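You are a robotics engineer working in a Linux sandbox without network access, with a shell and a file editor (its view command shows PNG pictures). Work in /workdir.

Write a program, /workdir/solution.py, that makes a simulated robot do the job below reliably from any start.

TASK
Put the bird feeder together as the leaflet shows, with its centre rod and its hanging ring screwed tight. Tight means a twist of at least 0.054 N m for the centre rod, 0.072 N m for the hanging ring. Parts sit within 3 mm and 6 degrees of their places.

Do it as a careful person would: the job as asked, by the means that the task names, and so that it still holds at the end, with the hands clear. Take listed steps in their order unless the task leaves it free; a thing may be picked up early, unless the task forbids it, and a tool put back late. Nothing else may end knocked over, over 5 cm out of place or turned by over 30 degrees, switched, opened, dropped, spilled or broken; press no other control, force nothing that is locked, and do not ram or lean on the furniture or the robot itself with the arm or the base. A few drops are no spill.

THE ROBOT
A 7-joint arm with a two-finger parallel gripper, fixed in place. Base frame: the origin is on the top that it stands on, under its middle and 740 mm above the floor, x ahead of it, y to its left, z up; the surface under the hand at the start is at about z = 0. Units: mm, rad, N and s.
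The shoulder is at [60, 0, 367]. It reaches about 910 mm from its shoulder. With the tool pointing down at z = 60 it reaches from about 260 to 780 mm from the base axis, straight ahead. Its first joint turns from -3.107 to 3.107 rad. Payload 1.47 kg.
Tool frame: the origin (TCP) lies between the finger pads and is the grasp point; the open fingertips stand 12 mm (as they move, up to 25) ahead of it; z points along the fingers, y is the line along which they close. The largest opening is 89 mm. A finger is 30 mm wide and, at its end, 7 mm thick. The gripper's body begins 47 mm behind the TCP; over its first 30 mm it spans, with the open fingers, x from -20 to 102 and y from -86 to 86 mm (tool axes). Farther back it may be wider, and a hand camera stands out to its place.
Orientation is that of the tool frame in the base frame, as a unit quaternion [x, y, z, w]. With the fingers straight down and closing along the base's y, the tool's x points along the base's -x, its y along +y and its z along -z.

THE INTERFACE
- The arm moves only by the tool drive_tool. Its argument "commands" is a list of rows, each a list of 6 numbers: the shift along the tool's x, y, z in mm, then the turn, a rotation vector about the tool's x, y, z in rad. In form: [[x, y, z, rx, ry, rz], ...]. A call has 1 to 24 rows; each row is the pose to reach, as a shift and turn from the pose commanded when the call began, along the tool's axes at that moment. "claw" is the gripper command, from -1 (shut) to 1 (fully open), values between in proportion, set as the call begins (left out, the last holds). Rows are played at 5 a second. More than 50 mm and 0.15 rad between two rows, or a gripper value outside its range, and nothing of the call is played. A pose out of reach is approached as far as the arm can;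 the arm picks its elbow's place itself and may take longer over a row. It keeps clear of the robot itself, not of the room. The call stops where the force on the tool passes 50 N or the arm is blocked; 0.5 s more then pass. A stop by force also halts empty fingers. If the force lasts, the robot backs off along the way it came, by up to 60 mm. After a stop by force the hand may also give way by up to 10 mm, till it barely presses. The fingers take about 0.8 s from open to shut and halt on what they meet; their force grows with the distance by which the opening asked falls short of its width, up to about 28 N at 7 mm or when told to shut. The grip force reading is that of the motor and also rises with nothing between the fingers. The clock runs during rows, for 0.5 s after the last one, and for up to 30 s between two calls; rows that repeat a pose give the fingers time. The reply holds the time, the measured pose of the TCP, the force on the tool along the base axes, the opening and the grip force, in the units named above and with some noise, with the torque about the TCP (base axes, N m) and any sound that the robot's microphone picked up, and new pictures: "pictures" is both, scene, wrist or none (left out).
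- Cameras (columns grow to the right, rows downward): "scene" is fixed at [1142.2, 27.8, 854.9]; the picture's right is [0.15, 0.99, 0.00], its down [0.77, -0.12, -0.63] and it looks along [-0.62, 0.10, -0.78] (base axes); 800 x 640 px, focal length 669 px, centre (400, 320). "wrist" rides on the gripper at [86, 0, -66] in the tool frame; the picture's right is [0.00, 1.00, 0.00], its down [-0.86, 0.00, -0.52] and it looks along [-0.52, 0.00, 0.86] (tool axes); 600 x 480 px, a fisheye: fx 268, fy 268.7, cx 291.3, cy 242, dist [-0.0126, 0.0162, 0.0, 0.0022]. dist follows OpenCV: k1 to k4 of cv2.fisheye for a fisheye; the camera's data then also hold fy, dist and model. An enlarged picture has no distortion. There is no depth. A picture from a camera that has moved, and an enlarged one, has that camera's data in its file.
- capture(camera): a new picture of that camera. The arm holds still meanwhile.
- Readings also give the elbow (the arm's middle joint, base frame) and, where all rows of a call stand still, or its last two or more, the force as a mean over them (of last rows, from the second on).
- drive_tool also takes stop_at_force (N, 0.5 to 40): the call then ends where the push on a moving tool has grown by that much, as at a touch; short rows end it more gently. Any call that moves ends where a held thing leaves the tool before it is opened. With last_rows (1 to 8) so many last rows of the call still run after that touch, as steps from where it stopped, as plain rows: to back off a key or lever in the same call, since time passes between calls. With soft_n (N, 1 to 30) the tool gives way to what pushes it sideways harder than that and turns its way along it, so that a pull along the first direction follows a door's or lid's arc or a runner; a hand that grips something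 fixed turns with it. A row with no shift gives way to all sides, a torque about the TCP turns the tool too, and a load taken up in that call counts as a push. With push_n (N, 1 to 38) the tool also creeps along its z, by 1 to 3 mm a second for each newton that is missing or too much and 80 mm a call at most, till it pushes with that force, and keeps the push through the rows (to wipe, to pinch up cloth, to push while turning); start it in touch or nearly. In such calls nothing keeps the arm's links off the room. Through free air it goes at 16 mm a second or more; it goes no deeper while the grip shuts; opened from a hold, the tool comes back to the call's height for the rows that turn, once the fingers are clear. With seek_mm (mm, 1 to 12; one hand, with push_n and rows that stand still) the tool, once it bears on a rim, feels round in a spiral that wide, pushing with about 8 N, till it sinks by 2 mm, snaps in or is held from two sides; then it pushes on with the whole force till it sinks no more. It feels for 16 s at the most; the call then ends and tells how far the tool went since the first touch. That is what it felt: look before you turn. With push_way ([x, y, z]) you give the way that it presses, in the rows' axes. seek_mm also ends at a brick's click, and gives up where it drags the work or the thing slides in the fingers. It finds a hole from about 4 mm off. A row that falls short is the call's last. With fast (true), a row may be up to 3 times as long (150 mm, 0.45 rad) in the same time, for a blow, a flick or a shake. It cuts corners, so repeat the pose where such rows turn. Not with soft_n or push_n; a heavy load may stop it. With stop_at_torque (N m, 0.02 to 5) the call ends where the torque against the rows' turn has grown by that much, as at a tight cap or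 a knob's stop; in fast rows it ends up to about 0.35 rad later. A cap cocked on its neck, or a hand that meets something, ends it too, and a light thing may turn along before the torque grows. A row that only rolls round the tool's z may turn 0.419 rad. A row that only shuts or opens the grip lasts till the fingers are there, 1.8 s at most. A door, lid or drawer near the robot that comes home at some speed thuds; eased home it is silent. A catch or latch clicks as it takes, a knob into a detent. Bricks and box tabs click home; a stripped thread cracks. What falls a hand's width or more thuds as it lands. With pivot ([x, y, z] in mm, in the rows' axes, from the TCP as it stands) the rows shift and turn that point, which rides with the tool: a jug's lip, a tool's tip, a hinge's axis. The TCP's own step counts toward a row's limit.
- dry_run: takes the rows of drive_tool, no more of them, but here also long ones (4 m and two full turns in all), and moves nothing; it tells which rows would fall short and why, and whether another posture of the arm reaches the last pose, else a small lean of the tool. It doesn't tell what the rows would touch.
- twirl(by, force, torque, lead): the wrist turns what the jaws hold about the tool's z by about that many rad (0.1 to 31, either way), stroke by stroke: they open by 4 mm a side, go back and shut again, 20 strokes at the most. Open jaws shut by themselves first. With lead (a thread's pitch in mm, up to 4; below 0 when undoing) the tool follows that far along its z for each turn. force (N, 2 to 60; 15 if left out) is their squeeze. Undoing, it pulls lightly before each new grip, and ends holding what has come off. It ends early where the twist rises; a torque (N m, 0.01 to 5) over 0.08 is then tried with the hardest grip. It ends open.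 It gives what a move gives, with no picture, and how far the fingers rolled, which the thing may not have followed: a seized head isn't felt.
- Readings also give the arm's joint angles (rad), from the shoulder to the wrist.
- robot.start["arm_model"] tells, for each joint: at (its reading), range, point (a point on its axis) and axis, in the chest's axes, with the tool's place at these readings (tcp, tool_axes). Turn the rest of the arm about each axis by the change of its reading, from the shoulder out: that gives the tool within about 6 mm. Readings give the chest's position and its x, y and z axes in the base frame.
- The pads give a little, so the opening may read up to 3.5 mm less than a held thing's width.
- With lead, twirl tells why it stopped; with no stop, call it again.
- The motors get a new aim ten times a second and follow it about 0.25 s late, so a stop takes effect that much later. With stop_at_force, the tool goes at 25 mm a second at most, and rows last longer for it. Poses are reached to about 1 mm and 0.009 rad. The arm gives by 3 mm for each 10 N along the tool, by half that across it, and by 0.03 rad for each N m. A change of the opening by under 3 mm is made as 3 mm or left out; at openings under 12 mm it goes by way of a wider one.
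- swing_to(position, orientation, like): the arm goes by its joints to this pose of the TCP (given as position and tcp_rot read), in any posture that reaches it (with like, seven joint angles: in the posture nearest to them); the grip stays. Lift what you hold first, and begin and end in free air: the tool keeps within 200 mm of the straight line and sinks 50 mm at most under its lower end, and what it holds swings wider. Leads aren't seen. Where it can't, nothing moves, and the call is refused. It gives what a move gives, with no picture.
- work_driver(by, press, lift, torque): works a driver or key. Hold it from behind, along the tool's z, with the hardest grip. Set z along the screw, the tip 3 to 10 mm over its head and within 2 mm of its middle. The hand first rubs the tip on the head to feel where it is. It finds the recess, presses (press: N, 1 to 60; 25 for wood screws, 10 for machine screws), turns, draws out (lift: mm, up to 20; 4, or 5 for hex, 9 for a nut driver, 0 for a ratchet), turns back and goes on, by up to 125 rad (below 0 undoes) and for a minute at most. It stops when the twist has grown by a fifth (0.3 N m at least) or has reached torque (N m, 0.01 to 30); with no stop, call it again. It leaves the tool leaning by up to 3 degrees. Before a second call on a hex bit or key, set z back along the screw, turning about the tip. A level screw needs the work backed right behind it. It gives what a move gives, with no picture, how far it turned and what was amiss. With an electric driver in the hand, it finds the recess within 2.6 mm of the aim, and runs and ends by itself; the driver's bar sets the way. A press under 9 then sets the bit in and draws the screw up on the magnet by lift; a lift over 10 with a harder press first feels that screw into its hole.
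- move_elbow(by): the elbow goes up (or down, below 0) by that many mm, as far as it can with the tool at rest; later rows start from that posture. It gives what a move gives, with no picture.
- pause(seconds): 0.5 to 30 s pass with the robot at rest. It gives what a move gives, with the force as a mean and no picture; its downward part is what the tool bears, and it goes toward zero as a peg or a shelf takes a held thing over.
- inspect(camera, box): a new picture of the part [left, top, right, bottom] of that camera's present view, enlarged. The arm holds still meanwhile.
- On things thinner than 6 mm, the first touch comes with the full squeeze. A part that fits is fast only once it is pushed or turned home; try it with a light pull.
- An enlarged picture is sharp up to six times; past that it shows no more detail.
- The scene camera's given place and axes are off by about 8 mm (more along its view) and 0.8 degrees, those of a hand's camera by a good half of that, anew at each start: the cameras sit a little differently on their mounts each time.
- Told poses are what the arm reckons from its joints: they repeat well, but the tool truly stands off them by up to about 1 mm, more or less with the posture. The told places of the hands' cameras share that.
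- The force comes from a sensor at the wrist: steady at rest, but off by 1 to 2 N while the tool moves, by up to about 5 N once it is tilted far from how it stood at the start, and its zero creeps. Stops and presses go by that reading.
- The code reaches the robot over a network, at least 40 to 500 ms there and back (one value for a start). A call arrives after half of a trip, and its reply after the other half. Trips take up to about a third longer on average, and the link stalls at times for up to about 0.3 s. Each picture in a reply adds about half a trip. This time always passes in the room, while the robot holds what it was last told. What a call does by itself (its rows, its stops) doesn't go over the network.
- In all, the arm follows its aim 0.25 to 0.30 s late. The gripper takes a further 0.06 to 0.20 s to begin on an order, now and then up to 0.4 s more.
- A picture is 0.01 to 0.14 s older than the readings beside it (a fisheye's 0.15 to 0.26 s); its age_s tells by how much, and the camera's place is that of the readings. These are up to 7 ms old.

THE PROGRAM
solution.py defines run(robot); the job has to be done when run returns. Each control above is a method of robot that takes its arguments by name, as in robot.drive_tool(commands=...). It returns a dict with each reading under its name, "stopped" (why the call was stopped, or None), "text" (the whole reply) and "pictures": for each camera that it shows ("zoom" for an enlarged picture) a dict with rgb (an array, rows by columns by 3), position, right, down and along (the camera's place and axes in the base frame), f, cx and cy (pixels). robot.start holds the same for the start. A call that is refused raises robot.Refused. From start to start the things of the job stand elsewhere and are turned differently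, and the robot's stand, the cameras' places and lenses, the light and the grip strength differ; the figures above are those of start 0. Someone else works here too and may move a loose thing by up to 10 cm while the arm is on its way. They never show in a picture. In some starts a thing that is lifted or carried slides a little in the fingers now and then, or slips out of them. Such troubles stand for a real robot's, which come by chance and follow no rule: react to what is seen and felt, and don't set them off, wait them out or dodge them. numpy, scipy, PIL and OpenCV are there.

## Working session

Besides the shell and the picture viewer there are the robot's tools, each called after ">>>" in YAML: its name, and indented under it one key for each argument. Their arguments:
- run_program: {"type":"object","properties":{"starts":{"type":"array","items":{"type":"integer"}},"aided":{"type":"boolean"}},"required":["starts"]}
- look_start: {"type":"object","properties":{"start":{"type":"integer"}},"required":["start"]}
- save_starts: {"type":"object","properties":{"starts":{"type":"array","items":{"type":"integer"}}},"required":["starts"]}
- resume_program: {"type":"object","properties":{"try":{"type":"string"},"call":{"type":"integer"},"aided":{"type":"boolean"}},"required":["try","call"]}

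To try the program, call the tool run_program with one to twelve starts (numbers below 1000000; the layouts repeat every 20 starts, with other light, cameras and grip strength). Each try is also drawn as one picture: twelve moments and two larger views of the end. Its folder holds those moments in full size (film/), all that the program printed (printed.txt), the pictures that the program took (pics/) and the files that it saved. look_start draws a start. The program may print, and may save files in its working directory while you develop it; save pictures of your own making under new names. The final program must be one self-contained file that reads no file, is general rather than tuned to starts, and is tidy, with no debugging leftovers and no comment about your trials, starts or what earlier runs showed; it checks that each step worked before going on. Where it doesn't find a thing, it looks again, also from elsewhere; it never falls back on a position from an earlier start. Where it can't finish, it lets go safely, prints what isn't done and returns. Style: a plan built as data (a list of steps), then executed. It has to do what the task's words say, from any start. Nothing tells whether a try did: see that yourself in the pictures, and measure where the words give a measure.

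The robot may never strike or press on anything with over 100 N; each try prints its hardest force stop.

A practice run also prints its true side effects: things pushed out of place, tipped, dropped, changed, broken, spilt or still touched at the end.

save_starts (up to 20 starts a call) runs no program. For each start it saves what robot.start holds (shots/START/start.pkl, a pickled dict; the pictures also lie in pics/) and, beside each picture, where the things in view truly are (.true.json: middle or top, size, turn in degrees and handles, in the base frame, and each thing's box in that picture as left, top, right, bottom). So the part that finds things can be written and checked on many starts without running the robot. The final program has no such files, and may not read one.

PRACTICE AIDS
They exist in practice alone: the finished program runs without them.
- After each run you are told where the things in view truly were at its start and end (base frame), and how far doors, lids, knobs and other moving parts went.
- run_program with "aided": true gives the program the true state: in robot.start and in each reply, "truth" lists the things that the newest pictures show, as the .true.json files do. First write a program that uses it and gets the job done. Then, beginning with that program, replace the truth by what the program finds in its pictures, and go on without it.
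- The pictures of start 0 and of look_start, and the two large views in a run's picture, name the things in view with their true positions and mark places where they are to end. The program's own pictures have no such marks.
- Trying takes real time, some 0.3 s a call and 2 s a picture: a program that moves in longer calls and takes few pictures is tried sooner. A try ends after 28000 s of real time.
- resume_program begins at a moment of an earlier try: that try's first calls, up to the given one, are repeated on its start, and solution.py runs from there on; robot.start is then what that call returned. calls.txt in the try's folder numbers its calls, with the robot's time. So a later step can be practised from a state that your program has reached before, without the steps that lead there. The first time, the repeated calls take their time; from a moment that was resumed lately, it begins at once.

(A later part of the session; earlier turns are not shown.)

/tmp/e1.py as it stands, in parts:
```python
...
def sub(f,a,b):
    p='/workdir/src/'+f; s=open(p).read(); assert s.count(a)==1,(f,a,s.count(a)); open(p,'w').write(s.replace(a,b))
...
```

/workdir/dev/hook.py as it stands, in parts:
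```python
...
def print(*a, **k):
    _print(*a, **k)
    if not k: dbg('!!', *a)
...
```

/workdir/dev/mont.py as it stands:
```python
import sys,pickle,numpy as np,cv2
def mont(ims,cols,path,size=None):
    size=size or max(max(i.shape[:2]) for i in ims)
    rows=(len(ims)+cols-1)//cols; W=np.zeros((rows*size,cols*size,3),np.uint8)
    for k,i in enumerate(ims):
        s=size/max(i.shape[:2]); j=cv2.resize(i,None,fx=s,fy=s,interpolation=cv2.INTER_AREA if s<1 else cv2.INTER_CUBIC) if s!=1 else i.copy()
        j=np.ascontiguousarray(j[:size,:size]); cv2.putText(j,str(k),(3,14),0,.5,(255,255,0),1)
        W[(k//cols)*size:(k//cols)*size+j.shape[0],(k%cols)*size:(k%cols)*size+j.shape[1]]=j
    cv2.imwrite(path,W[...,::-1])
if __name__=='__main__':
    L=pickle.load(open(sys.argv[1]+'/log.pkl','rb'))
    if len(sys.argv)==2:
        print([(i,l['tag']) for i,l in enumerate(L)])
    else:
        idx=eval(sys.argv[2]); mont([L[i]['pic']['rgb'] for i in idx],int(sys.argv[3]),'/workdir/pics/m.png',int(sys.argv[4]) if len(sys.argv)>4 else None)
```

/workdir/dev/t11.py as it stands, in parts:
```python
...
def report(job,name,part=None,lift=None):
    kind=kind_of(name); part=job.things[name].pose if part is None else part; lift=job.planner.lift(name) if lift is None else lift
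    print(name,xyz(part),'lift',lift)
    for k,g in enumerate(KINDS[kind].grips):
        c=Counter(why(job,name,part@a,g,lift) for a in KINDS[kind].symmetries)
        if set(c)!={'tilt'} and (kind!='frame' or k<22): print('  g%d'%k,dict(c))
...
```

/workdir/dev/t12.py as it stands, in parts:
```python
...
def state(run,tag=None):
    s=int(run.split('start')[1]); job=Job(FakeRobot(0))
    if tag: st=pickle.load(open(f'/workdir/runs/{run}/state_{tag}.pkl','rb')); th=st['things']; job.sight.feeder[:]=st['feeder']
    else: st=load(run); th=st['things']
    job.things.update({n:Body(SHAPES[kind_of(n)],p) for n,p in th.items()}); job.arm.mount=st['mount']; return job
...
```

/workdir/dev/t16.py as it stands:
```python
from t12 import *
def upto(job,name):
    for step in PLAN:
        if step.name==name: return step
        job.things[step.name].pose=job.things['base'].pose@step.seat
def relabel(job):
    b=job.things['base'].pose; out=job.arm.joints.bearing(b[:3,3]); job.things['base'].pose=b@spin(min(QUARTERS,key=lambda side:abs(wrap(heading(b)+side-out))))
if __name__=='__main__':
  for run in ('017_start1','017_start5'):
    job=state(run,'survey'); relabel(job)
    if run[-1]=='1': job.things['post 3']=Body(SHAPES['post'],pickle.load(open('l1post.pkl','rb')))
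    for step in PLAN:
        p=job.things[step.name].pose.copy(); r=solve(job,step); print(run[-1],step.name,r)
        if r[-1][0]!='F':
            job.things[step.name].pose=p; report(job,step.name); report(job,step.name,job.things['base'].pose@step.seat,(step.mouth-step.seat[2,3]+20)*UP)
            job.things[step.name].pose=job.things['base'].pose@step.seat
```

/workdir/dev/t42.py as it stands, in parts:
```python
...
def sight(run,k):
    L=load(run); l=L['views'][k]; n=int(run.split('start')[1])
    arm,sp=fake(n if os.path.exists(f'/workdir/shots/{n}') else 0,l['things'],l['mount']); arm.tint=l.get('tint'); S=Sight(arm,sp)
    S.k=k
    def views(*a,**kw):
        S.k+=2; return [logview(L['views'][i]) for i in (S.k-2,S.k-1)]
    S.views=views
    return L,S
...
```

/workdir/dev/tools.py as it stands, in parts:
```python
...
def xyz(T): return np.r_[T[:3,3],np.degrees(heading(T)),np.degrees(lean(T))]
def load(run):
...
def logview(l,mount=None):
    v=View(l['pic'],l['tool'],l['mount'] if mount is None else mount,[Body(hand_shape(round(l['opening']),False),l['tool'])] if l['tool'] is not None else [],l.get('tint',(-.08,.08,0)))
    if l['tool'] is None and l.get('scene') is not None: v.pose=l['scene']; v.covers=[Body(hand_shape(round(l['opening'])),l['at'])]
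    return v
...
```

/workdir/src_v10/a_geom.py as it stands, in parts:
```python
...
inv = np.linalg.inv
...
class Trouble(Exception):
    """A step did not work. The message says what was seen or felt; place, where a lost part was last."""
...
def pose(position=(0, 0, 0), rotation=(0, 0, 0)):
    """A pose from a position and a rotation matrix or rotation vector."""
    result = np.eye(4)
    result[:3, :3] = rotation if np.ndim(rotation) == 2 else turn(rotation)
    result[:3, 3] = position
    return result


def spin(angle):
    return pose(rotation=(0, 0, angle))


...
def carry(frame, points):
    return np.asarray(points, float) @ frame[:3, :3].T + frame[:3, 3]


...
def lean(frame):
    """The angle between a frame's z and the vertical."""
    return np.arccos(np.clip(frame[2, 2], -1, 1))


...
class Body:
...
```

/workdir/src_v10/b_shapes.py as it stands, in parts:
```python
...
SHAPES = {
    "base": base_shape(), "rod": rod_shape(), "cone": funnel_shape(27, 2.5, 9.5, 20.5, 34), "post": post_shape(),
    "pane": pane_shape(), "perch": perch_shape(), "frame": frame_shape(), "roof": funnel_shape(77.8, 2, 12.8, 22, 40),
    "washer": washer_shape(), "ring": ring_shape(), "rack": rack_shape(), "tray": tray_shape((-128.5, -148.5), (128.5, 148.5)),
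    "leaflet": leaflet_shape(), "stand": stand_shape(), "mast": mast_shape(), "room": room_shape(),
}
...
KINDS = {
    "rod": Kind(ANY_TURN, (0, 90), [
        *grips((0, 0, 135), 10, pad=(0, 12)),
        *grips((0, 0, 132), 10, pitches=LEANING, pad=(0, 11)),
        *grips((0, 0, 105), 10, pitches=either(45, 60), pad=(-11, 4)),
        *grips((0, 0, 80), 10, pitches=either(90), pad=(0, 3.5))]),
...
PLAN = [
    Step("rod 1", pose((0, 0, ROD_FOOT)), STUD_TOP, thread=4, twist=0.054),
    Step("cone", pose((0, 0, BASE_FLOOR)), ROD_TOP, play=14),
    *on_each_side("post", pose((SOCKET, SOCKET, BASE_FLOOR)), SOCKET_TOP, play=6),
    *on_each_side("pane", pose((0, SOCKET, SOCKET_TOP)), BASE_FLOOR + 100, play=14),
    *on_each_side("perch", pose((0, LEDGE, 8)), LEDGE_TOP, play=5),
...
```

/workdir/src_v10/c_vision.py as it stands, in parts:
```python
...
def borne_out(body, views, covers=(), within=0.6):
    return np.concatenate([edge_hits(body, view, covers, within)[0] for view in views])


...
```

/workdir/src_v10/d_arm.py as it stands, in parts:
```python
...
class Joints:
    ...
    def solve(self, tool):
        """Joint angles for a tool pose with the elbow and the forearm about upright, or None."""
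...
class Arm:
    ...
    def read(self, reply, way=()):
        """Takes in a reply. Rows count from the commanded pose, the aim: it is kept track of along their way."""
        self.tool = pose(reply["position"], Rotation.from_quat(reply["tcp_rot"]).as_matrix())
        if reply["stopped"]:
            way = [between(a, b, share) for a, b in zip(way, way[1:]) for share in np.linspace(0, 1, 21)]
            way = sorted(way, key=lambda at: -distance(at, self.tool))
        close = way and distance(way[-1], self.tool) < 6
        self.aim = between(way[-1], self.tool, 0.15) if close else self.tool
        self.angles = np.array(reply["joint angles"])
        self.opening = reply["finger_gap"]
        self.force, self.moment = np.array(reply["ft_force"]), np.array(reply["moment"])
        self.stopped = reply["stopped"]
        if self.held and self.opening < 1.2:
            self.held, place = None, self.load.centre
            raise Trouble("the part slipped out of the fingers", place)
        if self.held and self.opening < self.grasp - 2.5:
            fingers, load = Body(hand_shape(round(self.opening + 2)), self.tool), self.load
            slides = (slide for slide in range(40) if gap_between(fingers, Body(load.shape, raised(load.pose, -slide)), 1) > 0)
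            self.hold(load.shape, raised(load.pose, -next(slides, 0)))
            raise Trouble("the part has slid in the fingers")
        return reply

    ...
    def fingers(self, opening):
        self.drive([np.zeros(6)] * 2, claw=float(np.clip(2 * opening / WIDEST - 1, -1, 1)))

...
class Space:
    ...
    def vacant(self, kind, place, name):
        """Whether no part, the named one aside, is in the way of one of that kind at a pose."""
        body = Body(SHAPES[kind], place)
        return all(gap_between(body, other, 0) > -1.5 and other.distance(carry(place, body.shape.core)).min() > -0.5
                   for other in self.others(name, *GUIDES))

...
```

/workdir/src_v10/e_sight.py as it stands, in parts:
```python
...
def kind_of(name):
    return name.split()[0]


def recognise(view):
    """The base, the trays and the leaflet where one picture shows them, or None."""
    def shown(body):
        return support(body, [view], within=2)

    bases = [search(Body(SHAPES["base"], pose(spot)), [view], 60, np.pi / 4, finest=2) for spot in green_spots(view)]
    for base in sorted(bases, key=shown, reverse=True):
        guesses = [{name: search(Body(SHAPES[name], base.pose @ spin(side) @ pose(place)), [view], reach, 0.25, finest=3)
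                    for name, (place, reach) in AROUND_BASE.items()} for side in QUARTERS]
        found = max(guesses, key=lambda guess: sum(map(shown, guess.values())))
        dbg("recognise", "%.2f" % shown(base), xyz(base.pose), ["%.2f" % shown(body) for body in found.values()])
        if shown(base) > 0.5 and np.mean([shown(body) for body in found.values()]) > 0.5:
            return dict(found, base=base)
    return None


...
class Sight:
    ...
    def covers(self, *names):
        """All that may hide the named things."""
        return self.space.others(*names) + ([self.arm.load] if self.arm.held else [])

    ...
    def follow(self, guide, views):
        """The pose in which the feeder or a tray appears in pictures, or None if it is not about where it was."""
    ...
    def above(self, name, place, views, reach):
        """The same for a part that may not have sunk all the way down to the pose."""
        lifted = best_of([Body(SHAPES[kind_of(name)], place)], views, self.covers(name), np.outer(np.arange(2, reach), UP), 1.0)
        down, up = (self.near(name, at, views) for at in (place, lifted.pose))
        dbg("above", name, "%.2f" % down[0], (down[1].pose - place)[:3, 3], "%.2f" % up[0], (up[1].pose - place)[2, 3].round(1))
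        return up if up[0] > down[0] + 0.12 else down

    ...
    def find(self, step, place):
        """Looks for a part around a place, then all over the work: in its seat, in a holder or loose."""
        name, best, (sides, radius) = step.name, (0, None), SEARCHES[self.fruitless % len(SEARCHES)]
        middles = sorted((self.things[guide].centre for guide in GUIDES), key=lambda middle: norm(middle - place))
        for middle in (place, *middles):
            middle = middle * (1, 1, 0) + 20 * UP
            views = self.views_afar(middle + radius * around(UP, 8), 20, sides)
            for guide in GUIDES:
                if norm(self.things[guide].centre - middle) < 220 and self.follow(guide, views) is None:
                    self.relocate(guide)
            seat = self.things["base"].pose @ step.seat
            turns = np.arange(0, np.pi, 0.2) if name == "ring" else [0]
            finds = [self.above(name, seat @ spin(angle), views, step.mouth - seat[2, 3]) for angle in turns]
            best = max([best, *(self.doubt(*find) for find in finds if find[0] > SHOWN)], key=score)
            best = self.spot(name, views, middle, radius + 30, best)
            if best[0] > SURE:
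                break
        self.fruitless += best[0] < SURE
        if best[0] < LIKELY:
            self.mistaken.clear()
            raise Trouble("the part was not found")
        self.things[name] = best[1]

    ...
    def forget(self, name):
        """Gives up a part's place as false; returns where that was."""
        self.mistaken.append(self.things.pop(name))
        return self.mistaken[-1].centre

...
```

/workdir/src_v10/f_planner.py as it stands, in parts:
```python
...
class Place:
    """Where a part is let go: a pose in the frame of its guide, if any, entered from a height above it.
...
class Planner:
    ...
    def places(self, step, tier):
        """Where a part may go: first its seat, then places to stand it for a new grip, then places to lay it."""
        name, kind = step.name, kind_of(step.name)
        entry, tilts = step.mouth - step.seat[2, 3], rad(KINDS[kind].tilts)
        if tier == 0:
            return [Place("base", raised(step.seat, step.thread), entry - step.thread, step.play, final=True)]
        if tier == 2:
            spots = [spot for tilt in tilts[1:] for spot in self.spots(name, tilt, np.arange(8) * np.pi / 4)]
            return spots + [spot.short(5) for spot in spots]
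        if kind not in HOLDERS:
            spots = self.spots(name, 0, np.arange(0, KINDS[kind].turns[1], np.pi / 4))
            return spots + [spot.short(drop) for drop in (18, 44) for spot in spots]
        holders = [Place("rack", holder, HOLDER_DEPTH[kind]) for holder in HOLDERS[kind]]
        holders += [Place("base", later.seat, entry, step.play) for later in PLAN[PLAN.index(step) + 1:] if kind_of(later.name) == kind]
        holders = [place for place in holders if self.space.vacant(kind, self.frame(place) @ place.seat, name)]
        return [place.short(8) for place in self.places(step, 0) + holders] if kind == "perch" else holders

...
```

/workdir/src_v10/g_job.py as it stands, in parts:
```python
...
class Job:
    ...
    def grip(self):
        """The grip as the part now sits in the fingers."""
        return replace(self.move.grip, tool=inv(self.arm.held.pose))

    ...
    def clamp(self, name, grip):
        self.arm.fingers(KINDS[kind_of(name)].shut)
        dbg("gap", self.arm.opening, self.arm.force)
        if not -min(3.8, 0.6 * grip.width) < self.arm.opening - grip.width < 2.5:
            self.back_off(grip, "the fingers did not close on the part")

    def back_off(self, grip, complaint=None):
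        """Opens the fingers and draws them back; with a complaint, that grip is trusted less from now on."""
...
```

```bash
cd /workdir; cat dev/t12.py | head -80; cat dev/tools.py | head -80; cat src/c_vision.py | sed -n 1,400p
```

```text
from t11 import *
def state(run,tag=None):
    s=int(run.split('start')[1]); job=Job(FakeRobot(0))
    if tag: st=pickle.load(open(f'/workdir/runs/{run}/state_{tag}.pkl','rb')); th=st['things']; job.sight.feeder[:]=st['feeder']
    else: st=load(run); th=st['things']
    job.things.update({n:Body(SHAPES[kind_of(n)],p) for n,p in th.items()}); job.arm.mount=st['mount']; return job
if __name__=='__main__':
    job=state('017_start1'); report(job,'post 4'); report(job,'perch 2')
    job=state('017_start5'); step=PLAN[6]; report(job,'pane 1',job.things['base'].pose@step.seat,102*UP)
    print(xyz(job.things['leaflet'].pose),xyz(job.things['base'].pose))
import sys,pickle,glob,json; sys.path.insert(0,'/workdir/dev')
import numpy as np
np.set_printoptions(precision=2,suppress=True,linewidth=200)
for f in sorted(glob.glob('/workdir/src/*.py')): exec(compile(open(f).read(),f,'exec'),globals())
from mont import mont
M0=np.array([[0,1,0],[-.8557,0,-.5175],[-.5175,0,.8557]]).T; m0=np.array([86,0,-66.])
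def overlay(view,bodies,covers=(),crop=True,size=600,pad=15,gamma=1):
    U=[view.project(visible_edges(b,view,covers,3)[0]) for b in bodies]; A=np.vstack(U)
    lo,hi=np.zeros(2,int),view.size
    if crop and len(A): lo=np.maximum(A.min(0)-pad,0).astype(int); hi=np.minimum(A.max(0)+pad,view.size).astype(int)
    im=view.rgb[lo[1]:hi[1],lo[0]:hi[0]]; k=size/max(im.shape[:2]); im=cv2.resize(im,None,fx=k,fy=k,interpolation=cv2.INTER_CUBIC)
    if gamma!=1: im=(255*(im/255.)**gamma).astype(np.uint8)
    for j,V in enumerate(U):
        for u in (V-lo+.5)*k-.5: cv2.circle(im,tuple((u*16).astype(int).tolist()),11,[(255,0,255),(0,255,255),(255,255,0)][j%3],-1,16,4)
    return im
def oldview(l,cal=pickle.load(open('/workdir/dev/cal0.pkl','rb'))):
    if l['camera']=='scene': return View(l['pic'])
    T=told_pose(l['pic'])[:3,:3]@M0.T
    return View(l['pic'],pose(l['pic']['position']-T@m0-[1.2,-1.2,0],T),pose(m0+cal[3:],turn(cal[:3])@M0))
def start(s): return pickle.load(open(f'/workdir/shots/{s}/start.pkl','rb'))
def truth(s): return json.load(open(f'/workdir/shots/{s}/pics/000_scene.true.json'))['things']
def show(ims,cols=3,size=None): mont(ims,min(cols,len(ims)),'/workdir/pics/m.png',size)
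def xyz(T): return np.r_[T[:3,3],np.degrees(heading(T)),np.degrees(lean(T))]
def load(run):
    import os
    d=f'/workdir/runs/{run}/'; L=pickle.load(open(d+'log.pkl','rb')) if os.path.exists(d+'log.pkl') else {}
    if 'views' not in L:
        L['views']=[]
        with open(d+'log.stream','rb') as f:
            while f.peek(1): L['views'].append(pickle.load(f))
        L.setdefault('things',L['views'][-1]['things'])
    return L
def logview(l,mount=None):
    v=View(l['pic'],l['tool'],l['mount'] if mount is None else mount,[Body(hand_shape(round(l['opening']),False),l['tool'])] if l['tool'] is not None else [],l.get('tint',(-.08,.08,0)))
    if l['tool'] is None and l.get('scene') is not None: v.pose=l['scene']; v.covers=[Body(hand_shape(round(l['opening'])),l['at'])]
    return v
def bodies(l): return {n:Body(SHAPES[n.split()[0]],p) for n,p in l['things'].items()}
class FakeRobot:
    def __init__(s,n): s.start=start(n)
def fake(n,things=None,mount=None,tool=None):
    arm=Arm(FakeRobot(n)); sp=Space(arm)
    if things: sp.things.update({k:Body(SHAPES[k.split()[0]],p.copy()) for k,p in things.items()})
    if mount is not None: arm.mount=mount
    if tool is not None: arm.tool=tool; arm.angles=arm.joints.solve(tool)
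    return arm,sp
def dbg(*a): print(*a)

# ---------------------------------------------------------------- seeing

class View:
    """A picture with the pose of its camera (x right, y down, z ahead).

    tint is the table's colour in it; slack tells by how much its place may be off against the other pictures'.
    """

    def __init__(self, picture, tool=None, mount=None, covers=(), tint=(-0.08, 0.08, 0)):
        self.rgb, self.tint, self.slack = picture["rgb"], tint, 0.0
        self.focal = np.array([picture["f"], picture.get("fy", picture["f"])])
        self.middle = np.array([picture["cx"], picture["cy"]])
        self.bend = picture.get("dist") if picture.get("model") == "fisheye" else None
        self.size = np.array(self.rgb.shape[1::-1])
        self.tool, self.covers = tool, list(covers)
        self.pose = told_pose(picture) if tool is None else tool @ mount
        self.tones = np.sqrt(self.rgb.astype(np.float32) + 4) * 16
        self.tones *= 170 / np.percentile(self.tones, 75)
        self.cache = {}
        self.open = self.inside(np.dstack(np.meshgrid(*map(np.arange, self.size)))).astype(np.float32)

    @property
    def eye(self):
        return self.pose[:3, 3]

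    def pixels(self, local):
        """Picture places of points given in the camera's frame."""
        if self.bend is None:
            flat = local[..., :2] / np.maximum(local[..., 2:], 1e-3)
        else:
            out = norm(local[..., :2], axis=-1, keepdims=True) + 1e-9
            angle = np.arctan2(out, local[..., 2:])
            flat = local[..., :2] / out * angle * np.polyval([*self.bend[::-1], 1], angle ** 2)
        return self.middle + self.focal * flat

    def project(self, points):
        return self.pixels((points - self.eye) @ self.pose[:3, :3])

    def inside(self, pixels, margin=4):
        within = ((pixels > margin) & (pixels < self.size - 1 - margin)).all(-1)
        if self.bend is not None:
            within &= norm(pixels - self.middle, axis=-1) < 1.07 * self.focal[0] - margin
        return within

    def scale(self, point):
        """Pixels to a millimetre at a point."""
        offset = point - self.eye
        return self.focal[0] / max(norm(offset) if self.bend is not None else offset @ self.pose[:3, 2], 1.0)

    def blurred(self, sigma):
        sigma = round(max(sigma, 0.8), 1)
        if sigma not in self.cache:
            self.cache[sigma] = cv2.GaussianBlur(self.tones, (0, 0), sigma)
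        return self.cache[sigma]

    def colours(self):
        """Red and blue against green, and the brightness against the picture's, as logarithms."""
        logs = np.log(cv2.GaussianBlur(self.rgb.astype(np.float32), (0, 0), 1.0) + 6)
        green = logs[..., 1:2]
        return np.concatenate([logs[..., [0, 2]] - green, green - np.percentile(green, 65)], -1)

    def likeness(self, kind):
        """From 0 to 1, how much each pixel has the colour of a kind of part."""
        if kind not in self.cache:
            middle, spread = COLOURS[kind]
            self.cache[kind] = np.exp(-0.5 * (((self.colours() - self.tint - middle) / spread) ** 2).sum(-1)).astype(np.float32)
        return self.cache[kind]

    def without(self, bodies):
        """A copy in which a search passes over the bodies."""
        view = copy.copy(self)
        view.open = self.open.copy()
        for body in (*self.covers, *bodies):
            for solid in body.shape.solids:
                local = carry(inv(self.pose) @ body.pose, solid.points)
                local = local[local[:, 2] > 0.3 * norm(local, axis=1)]
                if len(local) > 2 and solid.vertices[:, 2].max() > body.shape.floor:
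                    hull = cv2.convexHull(self.pixels(local).round().astype(np.int32))
                    cv2.fillConvexPoly(view.open, hull, 0)
                    cv2.polylines(view.open, [hull], True, 0, 2)
        return view

    def sees(self, points, covers=()):
        seen = self.inside(self.project(points))
        for body in (*self.covers, *covers):
            if not body.shape.clear and seen.any():
                seen[seen] = ~body.hides(points[seen], self.eye)
        return seen


def told_pose(picture):
    u, _, v = np.linalg.svd(np.array([picture["right"], picture["down"], picture["along"]]).T)
    return pose(picture["position"], u @ v)


def sample(image, pixels):
    """The image's values at any array of picture places."""
    flat = np.clip(pixels, -1e4, 1e4).reshape(-1, 2).astype(np.float32)
    grid = np.resize(flat, (len(flat) // 2048 + 1, 2048, 2))
    values = cv2.remap(image, grid, None, cv2.INTER_LINEAR, borderMode=cv2.BORDER_REPLICATE)
    return values.reshape(grid.shape[0] * 2048, -1)[:len(flat)].reshape(*pixels.shape[:-1], -1)


def visible_edges(body, view, covers, spacing=6.0):
    """The body's edge points that the view shows, so many pixels apart or more, with their normals in the picture."""
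    eye, step = carry(inv(body.pose), view.eye), max(spacing / view.scale(body.centre), 0.8)
    points, ways = body.shape.outline(eye, step)
    shown = ~body.shape.hides(points, eye)
    points, ways = carry(body.pose, points[shown]), ways[shown] @ body.pose[:3, :3].T
    course = (view.project(points + 0.1 * step * ways) - view.project(points)) / 0.1
    shares = np.minimum(norm(course, axis=1) / spacing, 1) * view.sees(points, covers)
    kept = np.diff(np.cumsum(shares).round(), prepend=0) > 0
    return points[kept], unit(course[kept])[:, ::-1] * (-1, 1)


@dataclass
class Match:
    """Edge points of a body and where one view shows edges next to them."""
    points: np.ndarray
    normals: np.ndarray
    pixels: np.ndarray
    weights: np.ndarray
    scale: float

    def misses(self, view, points):
        return ((view.project(points) - self.pixels) * self.normals).sum(-1) / self.scale


def match_edges(body, view, covers, window):
    points, normals = visible_edges(body, view, covers)
    scale = view.scale(body.centre)
    if not len(points):
        return Match(points, normals, normals, np.zeros(0), scale)
    pixels, reach = view.project(points), max(window * scale, 1.5)
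    steps = np.arange(-reach - 1, reach + 1.01, 0.5)
    across = pixels[:, None] + steps[:, None] * normals[:, None]
    course = (normals[:, ::-1] * (1, -1))[:, None]
    profile = np.mean([sample(view.blurred(0.8), across + k * course) for k in (-2, 0, 2)], 0)
    slope, steps = norm(profile[:, 2:] - profile[:, :-2], axis=2), steps[1:-1]
    peaks = (slope[:, 1:-1] >= slope[:, 2:]) & (slope[:, 1:-1] >= slope[:, :-2])
    merit = peaks * np.sqrt(slope[:, 1:-1]) * np.exp(-0.85 * (steps[1:-1] / reach) ** 2)
    best, rows = merit.argmax(1) + 1, np.arange(len(points))
    before, top, after = (slope[rows, best + k] for k in (-1, 0, 1))
    offset = steps[best] + np.clip(0.25 * (before - after) / np.minimum(before - 2 * top + after, -1e-6), -0.3, 0.3)
    weights = np.clip((top - 1.8) / 4, 0, 1) * (merit.max(1) > 0)
    return Match(points, normals, pixels + offset[:, None] * normals, weights, scale)


def edge_hits(body, view, covers, within=0.6):
    """For each visible point of the body's outline, whether the picture has an edge there; and its normal."""
    match = match_edges(body, view, covers, 2 * within + view.slack / 2)
    shifts = view.slack * plane_grid((1, 1), 1 / 3).reshape(-1, 3)[:, :2] if view.slack else np.zeros((1, 2))
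    near = abs(match.misses(view, match.points) - shifts @ match.normals.T) < max(within, 0.8 / match.scale)
    return max(np.minimum(2 * match.weights, 1) * near, key=np.sum), match.normals


def borne_out(body, views, covers=(), within=0.6):
    return np.concatenate([edge_hits(body, view, covers, within)[0] for view in views])


def evidence(body, view, covers):
    """The outline's points that a picture bears out, less the others. Many that run the same way count as a few."""
    hits, normals = edge_hits(body, view, covers)
    return ((2 * hits - 1) * np.minimum(14 / (abs(normals @ normals.T) > 0.97).sum(1), 1)).sum()


def support(body, views, covers=(), within=0.6):
    """The share of the body's visible outline that the pictures bear out."""
    hits = borne_out(body, views, covers, within)
    return hits.sum() / max(len(hits), 25)


def fit_outlines(sightings, placed, size, windows, first=None):
    """Fits some numbers, each expected near 0 with a spread of 1, to edges in pictures.

    sightings holds (shape, view, covers); placed(numbers) gives the pose of each shape.
    first holds the poses at which edges are sought the first time, if other than these.
    """
    change = np.zeros(size)
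    for window in windows:
        poses, first = first or placed(change), None
        matches = [match_edges(Body(shape, at), view, covers, window) for (shape, view, covers), at in zip(sightings, poses)]
        points = [carry(inv(at), match.points) for at, match in zip(poses, matches)]
        trust = np.concatenate([match.weights * min(1.0, 40 / (len(match.points) + 1)) for match in matches]) / 0.2 ** 2
        if len(trust) < 6:
            break

        def misses(numbers):
            return np.concatenate([match.misses(view, carry(at, local)) for match, (_, view, _), at, local
                                   in zip(matches, sightings, placed(numbers), points)])

        for _ in range(4):
            miss = misses(change)
            slopes = np.array([(misses(change + 1e-3 * step) - miss) / 1e-3 for step in np.eye(size)]).T
            weights = trust / (1 + (miss / max(0.35 * window, np.median(abs(miss)))) ** 2)
            change -= np.linalg.solve(slopes.T * weights @ slopes + np.eye(size), slopes.T @ (weights * miss) + change)
    return change


def nudge(numbers, freedom):
    change = numbers * np.array(freedom, float)
    return pose(change[:3], change[3:])


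def refine(body, views, freedom, covers=(), axes=None, windows=(1.6, 1.1, 0.8, 0.6)):
    """The body, moved to fit the pictures.

    freedom holds the expected errors in three shifts and three turns along axes;
    these are the base frame's, at the body's middle, if left out.
    """
    axes = pose(body.centre) if axes is None else axes

    def moved(numbers):
        return axes @ nudge(numbers[:6], freedom) @ inv(axes) @ body.pose

    def placed(numbers):
        at = moved(numbers)
        return [shifted(at, view.slack * view.pose[:3, :2] @ shift) for view, shift in zip(views, numbers[6:].reshape(-1, 2))]

    sightings = [(body.shape, view, covers) for view in views]
    return Body(body.shape, moved(fit_outlines(sightings, placed, 6 + 2 * len(views), windows)))


def best_fit(body, rivals, views, freedom, covers, axes=None, lead=12):
    """The body as fitted where it is, and its support.

    A rival place wins if it fits worse in no view, and better by a margin that grows, up to lead, the less likely it is.
    """
    axes = pose(body.centre) if axes is None else axes
    fits = [refine(start, views, freedom, covers, axes) for start in (body, *rivals)]
    merits = np.array([[evidence(fit, view, covers) for view in views] for fit in fits])
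    gains = merits - merits[0]
    changes = [inv(axes) @ fit.pose @ inv(body.pose) @ axes for fit in fits]
    surprises = np.array([norm(np.r_[change[:3, 3], turn_of(change)] / freedom) ** 2 for change in changes])
    margins = gains.sum(1) + 2 * np.minimum(gains, 0).sum(1) - np.clip(1.5 * (surprises - surprises[0]), 4, lead)
    dbg("merits", merits.round(0).tolist(), np.array([norm(fit.vertices - fits[0].vertices, axis=1).max() for fit in fits[1:]]).round(1)) if len(rivals) > 1 and margins.max() > -4 else 0
    best = fits[margins.argmax() if margins.max() > 0 else 0]
    return best, support(best, views, covers)


def refit(body, views, freedom, covers, reach, swing):
    """Fits a body anew around its place; one that leans a little is also tried upright."""
    upright = [Body(body.shape, level(body.pose, body.pose[2, 3]))] if 0.002 < lean(body.pose) < 0.05 else []
    rivals = [search(start, views, reach, swing, covers, finest=0.7) for start in (body, *upright)]
    return best_fit(body, rivals, views, freedom, covers)


def contrasts(body, views, covers, shifts, step):
    """For each shift of the body and each point of its outline, how strongly the picture changes across it."""
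    columns = [np.zeros((len(shifts), 1))]
    for view in views:
        reach = max(0.6 * step * view.scale(body.centre), 1.2)
        points, normals = visible_edges(body, view, covers, max(7.0, 2 * reach))
        if len(points):
            pixels, image = view.project(points + shifts[:, None]), view.blurred(0.45 * reach)
            change = norm(sample(image, pixels + reach * normals) - sample(image, pixels - reach * normals), axis=2)
            columns.append(change / (change + 14) * sample(view.open, pixels)[..., 0])
    return np.hstack(columns)


def turned(body, pivot, rotation):
    return Body(body.shape, pose(pivot, rotation) @ pose(-pivot) @ body.pose)


def best_of(bodies, views, covers, shifts, step):
    """Of some bodies, each tried at some shifts, the one whose outline shows best."""
    best = -np.inf, None
    for body in bodies:
        merits = (contrasts(body, views, covers, shifts, step) - 0.25).sum(1)
        best = max(best, (merits.max(), Body(body.shape, shifted(body.pose, shifts[merits.argmax()]))), key=score)
    return best[1]


def grid(reach, step):
    count = int(np.ceil(reach / step - 1e-6))
    return np.arange(-count, count + 1) * step


def plane_grid(reach, step):
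    x, y = np.meshgrid(grid(reach[0], step), grid(reach[1], step))
    return np.stack([x, y, 0 * x], -1)


def search(body, views, reach, swing=0.0, covers=(), axes=None, finest=1.0):
    """Slides and turns the body in the x-y plane of axes to where its outline shows best."""
    axes = pose(body.centre) if axes is None else axes
    pivot, step = carry(inv(body.pose), axes[:3, 3]), max(finest, reach / 10, body.shape.radius * swing / 24)
    while True:
        turns = [turned(body, carry(body.pose, pivot), angle * axes[:3, 2]) for angle in grid(swing, 1.5 * step / body.shape.radius)]
        body = best_of(turns, views, covers, plane_grid((reach, reach), step).reshape(-1, 3) @ axes[:3, :3].T, step)
        if step <= finest:
            return body
        reach, swing = 1.5 * step, min(swing, 2 * step / body.shape.radius)
        step = max(finest, step / 2.5)


def at_best_range(body, view, reach):
    """Moves the body toward the camera or away from it, to where its outline has the size that the picture shows."""
    sight = unit(body.centre - view.eye)
    bodies = [Body(body.shape, shifted(body.pose, length * sight)) for length in grid(reach, 1.5)]
    return search(best_of(bodies, [view], (), plane_grid((5, 5), 1.0).reshape(-1, 3), 1.0), [view], 2, 0.03, finest=0.7)


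def register(view, body, reach, covers=()):
    """Corrects the pose of a picture that is up to reach off, so that it shows a body where that is."""
    axes, pixel = pose(body.centre, view.pose[:3, :3]), max(1 / view.scale(body.centre), 0.5)
    seen = search(body, [view], reach, reach / 1000, covers, axes, 1.4 * pixel)
    freedom = reach * np.array([1, 1, 1, 0.002, 0.002, 0.002])
    seen = refine(seen, [view], freedom, covers, axes, pixel * np.array([4, 4, 3, 3, 2, 2, 1.5]))
    view.pose = body.pose @ inv(seen.pose) @ view.pose


def green_spots(view):
    """Where on the table a picture shows the largest green patches."""
    points = plane_grid((700, 900), 6.0) + (400, 0, 14)
    green, pixels = np.clip((view.tint - view.colours())[..., :2].min(-1) / 0.15, 0, 1), view.project(points)
    green = cv2.GaussianBlur(sample(green.astype(np.float32), pixels)[..., 0] * view.inside(pixels), (0, 0), 7.5)
    for _ in range(3):
        spot = points.reshape(-1, 3)[green.argmax()]
        green[norm(points - spot, axis=2) < 130] = 0
        yield spot * (1, 1, 0)


def colouring(body, views, kind, shifts=np.zeros((1, 3))):
    """For each shift of the body, how much its inside has the colour of its kind in every picture."""
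    points = carry(body.pose, body.shape.core) + shifts[:, None]
    shares = [sample(view.likeness(kind) * view.open, view.project(points))[..., 0].mean(1) for view in views]
    return np.mean(shares, 0)


def resting(kind, tilt, yaw, place):
    """A loose part tipped about its x axis, with its middle over a place on which it rests."""
    body = Body(SHAPES[kind], spin(yaw) @ pose(rotation=(tilt, 0, 0)))
    body.pose = shifted(body.pose, place - (*body.centre[:2], body.vertices[:, 2].min()))
    return body


def hunt(kind, views, middle, reach, tilt):
    """The likeliest places of a loose part within reach of a point."""
    shape, step = SHAPES[kind], 4.0
    shifts, finds = plane_grid((reach, reach), step).reshape(-1, 3), []
    period = 2 * np.pi if tilt else 2 * np.pi / len(KINDS[kind].turns)
    for yaw in np.arange(0, period, min(1.6 * step / shape.radius, 0.5)):
        body = resting(kind, tilt, yaw, middle)
        colour = 0.15 + colouring(body, views, kind, shifts)
        near = np.argsort(-colour)[:len(shifts) // (1 if kind in ("pane", "rod") else 12)]
        edges = [contrasts(body, views, (), some, step).mean(1) for some in np.array_split(shifts[near], len(near) // 3000 + 1)]
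        scores = colour[near] * np.concatenate(edges) ** 2
        finds += [(scores[k], Body(shape, shifted(body.pose, shifts[near[k]]))) for k in np.argsort(-scores)[:6]]
    chosen = []
    for _, body in sorted(finds, key=score, reverse=True):
        if len(chosen) < 3 and not any(alike(body, other) for other in chosen):
            chosen.append(body)
    return chosen


def alike(a, b):
    return norm(a.centre - b.centre) < 0.5 * a.shape.radius and a.pose[:3, 2] @ b.pose[:3, 2] > 0.7


def lean_into_place(body, views, covers, reach):
    """Fits a part that may lie in any way: it is turned about one axis after another, and slid all ways each time."""
    for step, swing in ((reach / 4, 0.3), (reach / 7, 0.15), (0.7, 0.06)):
        shifts = np.array(list(itertools.product(grid(4 * step, step), repeat=3)))
        for axis in (UP, *around(UP, 4)[:2] @ turn((0, 0, heading(body.pose))).T):
            turns = [turned(body, body.centre, angle * axis) for angle in grid(swing, 1.3 * step / body.shape.radius)]
            body = best_of(turns, views, covers, shifts[shifts[:, 2] >= min(-2 * step - body.vertices[:, 2].min(), 0)], step)
    return refine(body, views, (1.5, 1.5, 1.5, 0.04, 0.04, 0.04), covers, windows=(1.2, 0.9, 0.7, 0.6))


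def by_its_ends(body, views, covers):
    """The body, slid along its length if its ends then show clearly better."""
    def merit(slide):
        return sum(evidence(Body(body.shape, shifted(body.pose, slide * body.lengthwise)), view, covers) for view in views)

    slide = max(grid(20, 1.0), key=lambda slide: merit(slide) - 8 * (slide != 0))
    return Body(body.shape, shifted(body.pose, slide * body.lengthwise))
```

```bash
cd /workdir/dev; cat > t91.py <<'E'
from t16 import *
import builtins
def dbg(*a): pass
import tools; tools.dbg=dbg
run=sys.argv[1]; L=load(run)['views']
for pair in eval(sys.argv[2]):
    job=state(run,'post4'); l=L[pair[-1]]
    for n in list(job.things):
        if n not in l['things']: job.things.pop(n)
    for n,p in l['things'].items(): job.things[n]=Body(SHAPES[kind_of(n)],p.copy())
    views=[logview(L[i]) for i in pair]
    for v in views: v.slack=0.8
    job.sight.follow('base',views)
    name=[s.name for s in PLAN if s.name not in job.things][0]
    out=[]
    for step in PLAN:
        if kind_of(step.name)==kind_of(name):
            seat=job.things['base'].pose@step.seat; t=time.time()
            s,b=job.sight.above(name,seat,views,step.mouth-seat[2,3])
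            out.append('%s v%d %.2f dz%.0f n%d'%(step.name,job.space.vacant(kind_of(name),seat,name),s,(b.pose-seat)[2,3],len(borne_out(b,views,job.sight.covers(name)))))
    print(pair,name,*out,'%.1fs'%(time.time()-t),sep=' | ')
E
timeout 500 python3 t91.py 034_start185 "[(59,60),(61,62),(63,64),(74,75)]" 2>&1 | tail; grep -n -E "slipped|spot" ../runs/034_start189/dbg.log | cut -c1-150; grep -E "above pane" ../runs/034_start185/dbg.log | head -20
```

```text
(59, 60) | pane 1 | pane 1 v1 0.31 dz1 n102 | pane 2 v1 0.99 dz-0 n106 | pane 3 v1 0.32 dz-0 n109 | pane 4 v1 0.29 dz-0 n107 | 0.5s
(61, 62) | pane 1 | pane 1 v1 0.48 dz4 n117 | pane 2 v1 0.99 dz-0 n111 | pane 3 v1 0.32 dz-0 n108 | pane 4 v1 0.37 dz-0 n121 | 0.5s
(63, 64) | pane 1 | pane 1 v1 0.20 dz19 n6 | pane 2 v1 0.88 dz-0 n23 | pane 3 v1 0.50 dz-0 n53 | pane 4 v1 0.00 dz0 n1 | 0.1s
(74, 75) | pane 1 | pane 1 v1 0.42 dz19 n88 | pane 2 v1 0.95 dz-0 n81 | pane 3 v1 0.43 dz-1 n70 | pane 4 v1 0.55 dz4 n79 | 0.5s
12:#26 p9 spot ring 0.73 [ 135.99 -135.38    4.     48.44    0.  ]
14:#26 p9 spot washer 0.79 [ 196.04 -193.75    4.     33.61    0.  ]
16:#26 p9 spot roof 0.86 [252.78 -74.55   4.    10.3    0.  ]
18:#26 p9 spot frame 0.85 [ 286.56 -248.52    4.     46.16    0.  ]
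20:#26 p9 spot cone 0.85 [ 381.4  -156.56    4.      4.44    0.  ]
113:#222 p51 !! pane 1: the part slipped out of the fingers
120:#228 p53 spot pane 1 0.90 [ 796.16  230.79   20.48 -125.14   99.41]
175:#378 p93 !! pane 3: the part slipped out of the fingers
182:#384 p95 spot pane 3 0.97 [507.3  -69.65   1.51 -10.36  89.16]
#215 p51 above pane 1 0.87 [ 0.25  0.33 -1.18] 0.82 1.6
#233 p56 above pane 1 1.00 [ 0.08 -0.75  0.01] 1.00 1.8
#238 p58 above pane 1 1.00 [ 0.16 -0.08  0.23] 0.93 1.9
#249 p60 above pane 1 0.31 [ 0.01 -0.67  0.91] 0.33 35.0
#255 p62 above pane 1 0.34 [ 0.12 -0.56 -0.12] 0.48 4.1
#261 p64 above pane 1 0.09 [-0.07  0.14  0.02] 0.24 20.0
#267 p66 above pane 1 0.00 [0. 0. 0.] 0.00 2.0
#282 p71 above pane 1 0.55 [ 0.22 -0.36 -0.05] 0.39 2.2
#288 p73 above pane 1 0.44 [ 0.38  0.39 -0.19] 0.44 2.0
#294 p75 above pane 1 0.28 [-1.01 -0.68  0.29] 0.42 18.7
#300 p77 above pane 1 0.00 [0. 0. 0.] 0.00 2.0
#305 p79 above pane 1 0.73 [-1.32  1.4  -0.19] 0.72 1.8
#315 p81 above pane 1 0.71 [-0.52 -0.26 -0.41] 0.69 1.5
#325 p83 above pane 1 0.71 [ 0.18 -0.   -0.26] 0.70 1.7
#335 p85 above pane 1 0.69 [-0.4   0.15 -0.16] 0.70 1.7
#345 p87 above pane 1 0.75 [ 0.21  0.34 -0.23] 0.75 1.7
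#355 p89 above pane 1 0.72 [-0.38 -0.09 -0.2 ] 0.72 1.6
#365 p91 above pane 1 0.75 [ 0.47 -0.23 -0.28] 0.73 1.7
#375 p93 above pane 1 0.70 [-0.38  0.34 -0.14] 0.67 1.7
#385 p95 above pane 1 0.76 [ 0.22 -0.23 -0.18] 0.74 1.8
```

```bash
cd /workdir; cat > /tmp/e40.py <<'E'
exec(open('/tmp/e1.py').read().split("sub('d_arm.py'")[0])
sub('e_sight.py','''def recognise(view):''','''def later_seats(step):
    """The seats of the parts of the same kind that come later; a part may stand in one of them for a new grip."""
    return [later.seat for later in PLAN[PLAN.index(step) + 1:] if kind_of(later.name) == kind_of(step.name)]


def recognise(view):''')
sub('e_sight.py','''        """Looks for a part around a place, then all over the work: in its seat, in a holder or loose."""''','''        """Looks for a part around a place, then all over the work: in a seat, in a holder or loose."""''')
sub('e_sight.py','''            seat = self.things["base"].pose @ step.seat
            turns = np.arange(0, np.pi, 0.2) if name == "ring" else [0]
            finds = [self.above(name, seat @ spin(angle), views, step.mouth - seat[2, 3]) for angle in turns]
''','''            base = self.things["base"].pose
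            seats = [step.seat @ spin(angle) for angle in (np.arange(0, np.pi, 0.2) if name == "ring" else [0])]
            seats += [seat for seat in later_seats(step) if self.space.vacant(kind_of(name), base @ seat, name)]
            finds = [self.above(name, base @ seat, views, step.mouth - seat[2, 3]) for seat in seats]
''')
sub('f_planner.py','''        holders += [Place("base", later.seat, entry, step.play) for later in PLAN[PLAN.index(step) + 1:] if kind_of(later.name) == kind]
''','''        holders += [Place("base", seat, entry, step.play) for seat in later_seats(step)]
''')
sub('g_job.py','''        self.arm.fingers(KINDS[kind_of(name)].shut)
        dbg("gap", self.arm.opening, self.arm.force)
        if not''','''        self.arm.fingers(KINDS[kind_of(name)].shut)
        dbg("gap", self.arm.opening, self.arm.force)
        if self.arm.empty:
            self.back_off(grip)
            raise Trouble("the fingers closed on nothing", self.sight.forget(name))
        if not''')
sub('d_arm.py','''        if self.held and self.opening < 1.2:''','''        if self.held and self.empty:''')
sub('d_arm.py','''    @property
    def hand(self):''','''    @property
    def empty(self):
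        """Whether the fingers have shut on nothing."""
        return self.opening < 1.2

    @property
    def hand(self):''')
E
python3 /tmp/e40.py
ls -d runs/027*; for r in runs/027_start*; do echo $r; grep -E "SABOT|study|spot pane|!!" $r/dbg.log | awk 'NR<=8' | cut -c1-150; done; cat dev/t11.py
```

```text
runs/027_start80
runs/027_start83
runs/027_start90
runs/027_start93
runs/027_start96
runs/027_start80
#26 p9 !! == survey call 26 real 92
#100 p19 !! == rod 1 call 100 real 400
#125 p25 !! == cone call 125 real 525
#144 p31 !! == post 1 call 144 real 605
#164 p37 !! == post 2 call 164 real 684
#187 p43 !! == post 3 call 187 real 765
#207 p49 !! == post 4 call 207 real 853
#218 p51 SABOTAGE 1
runs/027_start83
#26 p9 !! == survey call 26 real 108
#99 p19 !! == rod 1 call 99 real 407
#125 p25 !! == cone call 125 real 550
#146 p31 !! == post 1 call 146 real 631
#166 p37 !! == post 2 call 166 real 718
#188 p43 !! == post 3 call 188 real 809
#208 p49 !! == post 4 call 208 real 905
#219 p51 SABOTAGE 1
runs/027_start90
#26 p9 !! == survey call 26 real 120
#103 p19 !! == rod 1 call 103 real 436
#128 p25 !! == cone call 128 real 573
#147 p31 !! == post 1 call 147 real 650
#169 p37 !! == post 2 call 169 real 734
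#190 p43 !! == post 3 call 190 real 819
#210 p49 !! == post 4 call 210 real 913
#221 p51 SABOTAGE 1
runs/027_start93
#26 p9 !! == survey call 26 real 115
#101 p19 !! == rod 1 call 101 real 450
#126 p25 !! == cone call 126 real 595
#145 p31 !! == post 1 call 145 real 678
#164 p37 !! == post 2 call 164 real 757
#184 p43 !! == post 3 call 184 real 851
#205 p49 !! == post 4 call 205 real 953
#215 p51 SABOTAGE -1
runs/027_start96
#20 p7 spot pane 4 0.70 [161.4  221.38   3.2  134.56   0.21]
#26 p9 !! == survey call 26 real 157
#71 p13 !! rod 1: the part does not go in
#106 p16 !! rod 1: the part does not go in
#141 p19 !! rod 1: the part does not go in
#143 p19 !! rod 1: the arm stopped on its way: None
#144 p19 !! rod 1: the arm stopped on its way: None
#145 p19 !! rod 1: the arm stopped on its way: None
from t7 import *
from collections import Counter
def why(job,name,part,grip,lift):
    P=job.planner; tool,wide=part@grip.tool,grip.opening
    if tool[2,2]>-.45: return 'tilt'
    if abs(P.joints.wrist_turn(tool))>WRIST_LIMIT: return 'wrist'
    checks=[(tool,wide,.7),(shifted(tool,lift),grip.width,3),(backed(tool,HOVER),wide,5),(tool,grip.width,.7)]+[(shifted(tool,h*unit(lift)),grip.width,2) for h in np.arange(12,norm(lift),20)]+[(backed(tool,d),wide,2) for d in (15,35)]
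    for k,(at,o,m) in enumerate(checks):
        b=Body(hand_shape(round(o)),at)
        if b.vertices[:,2].min()<m: return 'table'
        for n,other in job.things.items():
            need=m+ROUGHLY_KNOWN.get(n,0)
            if n!=name and gap_between(b,other,need)<need: return '%s@%d'%(n,k)
    post=[P.joints.solve(at) for at,_,_ in checks[:3]]
    if any(a is None for a in post): return 'ik'+''.join('x' if a is None else '-' for a in post)
    if not all(job.space.links_clear(a,5) for a in post): return 'links'
    if np.ptp(post,axis=0).max()>.9: return 'ptp'
    return 'ok'
def report(job,name,part=None,lift=None):
    kind=kind_of(name); part=job.things[name].pose if part is None else part; lift=job.planner.lift(name) if lift is None else lift
    print(name,xyz(part),'lift',lift)
    for k,g in enumerate(KINDS[kind].grips):
        c=Counter(why(job,name,part@a,g,lift) for a in KINDS[kind].symmetries)
        if set(c)!={'tilt'} and (kind!='frame' or k<22): print('  g%d'%k,dict(c))
if __name__=='__main__':
    job=nominal(int(sys.argv[1])); name=sys.argv[2]
    for step in PLAN:
        if step.name==name: break
        job.things[step.name].pose=job.things['base'].pose@step.seat
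    print({n:xyz(b.pose)[[0,1,3]] for n,b in job.things.items() if n in ('base','rack','tray','leaflet')})
    report(job,name)
    if len(sys.argv)>3: report(job,name,job.things['base'].pose@step.seat,(step.mouth-step.seat[2,3]+20)*UP)
```

```bash
cd /workdir/dev; cat > t92.py <<'E'
from t16 import *
import tools
def dbg(*a): pass
for run in ('027_start83','027_start90','027_start80','027_start93'):
    L=load(run)['views']
    lines=[l for l in open(f'../runs/{run}/dbg.log') if 'no grip' in l]
    if not lines: print(run,'no trouble'); continue
    k=int(lines[0].split()[1][1:]); l=L[k+1] if k+1<len(L) else L[k]
    job=state(run,'post4')
    cands=[(n,p) for ll in L[k:k+6] for n,p in ll['things'].items() if n.startswith('pane') and lean(p)>.3]
    if not cands: print(run,'none'); continue
    p=cands[0][1]
    print(run,xyz(p),'in rack frame',xyz(inv(job.things['rack'].pose)@p), carry(inv(job.things['rack'].pose),Body(SHAPES['pane'],p).centre))
    for gone in (0,1):
        job=state(run,'post4')
        if gone:
            for s in PLAN[6:9]: job.things[s.name].pose=job.things['base'].pose@s.seat
        name='pane 4' if gone else 'pane 1'
        job.things[name]=Body(SHAPES['pane'],p.copy())
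        step=[s for s in PLAN if s.name==name][0]
        print(' gone',gone,solve(job,step)); 
        if gone: report(job,name)
E
timeout 550 python3 t92.py 2>&1 | cut -c1-200 | head -90
```

```text
027_start83 [368.64 426.03   4.86 -45.71  72.57] in rack frame [166.48  23.75   4.86 179.62  72.57] [166.89  61.91  16.84]
 gone 0 ['NONE 22s']
 gone 1 ['rack/g15', 'F/g3']
pane 4 [601.53 133.26  26.   -48.71   0.  ] lift [ 0.  0. 95.]
  g0 {'ok': 2, 'tilt': 2}
  g1 {'ok': 2, 'tilt': 2}
  g2 {'ok': 2, 'tilt': 2}
  g3 {'ok': 2, 'tilt': 2}
  g4 {'post 1@9': 1, 'post 4@9': 1, 'tilt': 2}
  g5 {'post 4@9': 1, 'post 1@9': 1, 'tilt': 2}
  g6 {'ok': 2, 'tilt': 2}
  g7 {'ok': 2, 'tilt': 2}
  g8 {'ok': 2, 'tilt': 2}
  g9 {'ok': 2, 'tilt': 2}
  g10 {'ok': 2, 'tilt': 2}
  g11 {'ok': 2, 'tilt': 2}
  g12 {'rod 1@0': 2, 'tilt': 2}
  g13 {'rod 1@0': 2, 'tilt': 2}
  g14 {'pane 1@0': 1, 'wrist': 1, 'tilt': 2}
  g15 {'post 1@0': 1, 'pane 1@0': 1, 'tilt': 2}
  g16 {'pane 1@0': 1, 'wrist': 1, 'tilt': 2}
  g17 {'post 1@0': 1, 'pane 1@0': 1, 'tilt': 2}
027_start90 [364.03 434.61   4.35 -45.35  72.72] in rack frame [ 173.14   23.13    4.35 -179.3    72.72] [172.71  61.32  16.24]
 gone 0 ['NONE 16s']
 gone 1 ['rack/g15', 'F/g3']
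pane 4 [590.09 111.99  26.   -53.44   0.  ] lift [ 0.  0. 95.]
  g0 {'ok': 2, 'tilt': 2}
  g1 {'ok': 2, 'tilt': 2}
  g2 {'ok': 2, 'tilt': 2}
  g3 {'ok': 2, 'tilt': 2}
  g4 {'post 1@9': 1, 'post 4@9': 1, 'tilt': 2}
  g5 {'post 4@9': 1, 'post 1@9': 1, 'tilt': 2}
  g6 {'ok': 2, 'tilt': 2}
  g7 {'ok': 2, 'tilt': 2}
  g8 {'ok': 2, 'tilt': 2}
  g9 {'ok': 2, 'tilt': 2}
  g10 {'ok': 2, 'tilt': 2}
  g11 {'ok': 2, 'tilt': 2}
  g12 {'rod 1@0': 2, 'tilt': 2}
  g13 {'rod 1@0': 2, 'tilt': 2}
  g14 {'pane 1@0': 1, 'wrist': 1, 'tilt': 2}
  g15 {'post 1@0': 1, 'pane 1@0': 1, 'tilt': 2}
  g16 {'pane 1@0': 1, 'wrist': 1, 'tilt': 2}
  g17 {'post 1@0': 1, 'pane 1@0': 1, 'tilt': 2}
027_start80 no trouble
027_start93 [721.44 325.77  -1.91  47.53  81.4 ] in rack frame [168.85 101.79  -1.91  -0.05  81.4 ] [168.87  62.24   4.07]
 gone 0 ['NONE 1s']
 gone 1 ['NONE 1s']
pane 4 [721.44 325.77  -1.91  47.53  81.4 ] lift [ 0.  0. 35.]
  g14 {'tilt': 2, 'ikxxx': 1, 'table': 1}
  g15 {'ikxxx': 1, 'tilt': 2, 'rack@0': 1}
  g16 {'tilt': 2, 'rack@3': 1, 'rack@0': 1}
  g17 {'rack@3': 1, 'tilt': 2, 'rack@0': 1}
  g18 {'tilt': 2, 'rack@0': 2}
  g19 {'rack@0': 2, 'tilt': 2}
  g20 {'tilt': 2, 'rack@0': 2}
  g21 {'rack@0': 2, 'tilt': 2}
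  g22 {'tilt': 2, 'rack@0': 2}
  g23 {'rack@0': 2, 'tilt': 2}
  g24 {'tilt': 2, 'wrist': 1, 'table': 1}
  g25 {'table': 1, 'tilt': 2, 'wrist': 1}
  g26 {'tilt': 2, 'wrist': 1, 'table': 1}
  g27 {'table': 1, 'tilt': 2, 'wrist': 1}
  g28 {'tilt': 2, 'wrist': 1, 'table': 1}
  g29 {'table': 1, 'tilt': 2, 'wrist': 1}
  g30 {'tilt': 2, 'wrist': 1, 'table': 1}
  g31 {'table': 1, 'tilt': 2, 'wrist': 1}
  g32 {'tilt': 2, 'wrist': 1, 'table': 1}
  g33 {'table': 1, 'tilt': 2, 'wrist': 1}
  g34 {'tilt': 2, 'wrist': 1, 'table': 1}
  g35 {'table': 1, 'tilt': 2, 'wrist': 1}
  g36 {'tilt': 2, 'wrist': 1, 'table': 1}
  g37 {'table': 1, 'tilt': 2, 'wrist': 1}
```

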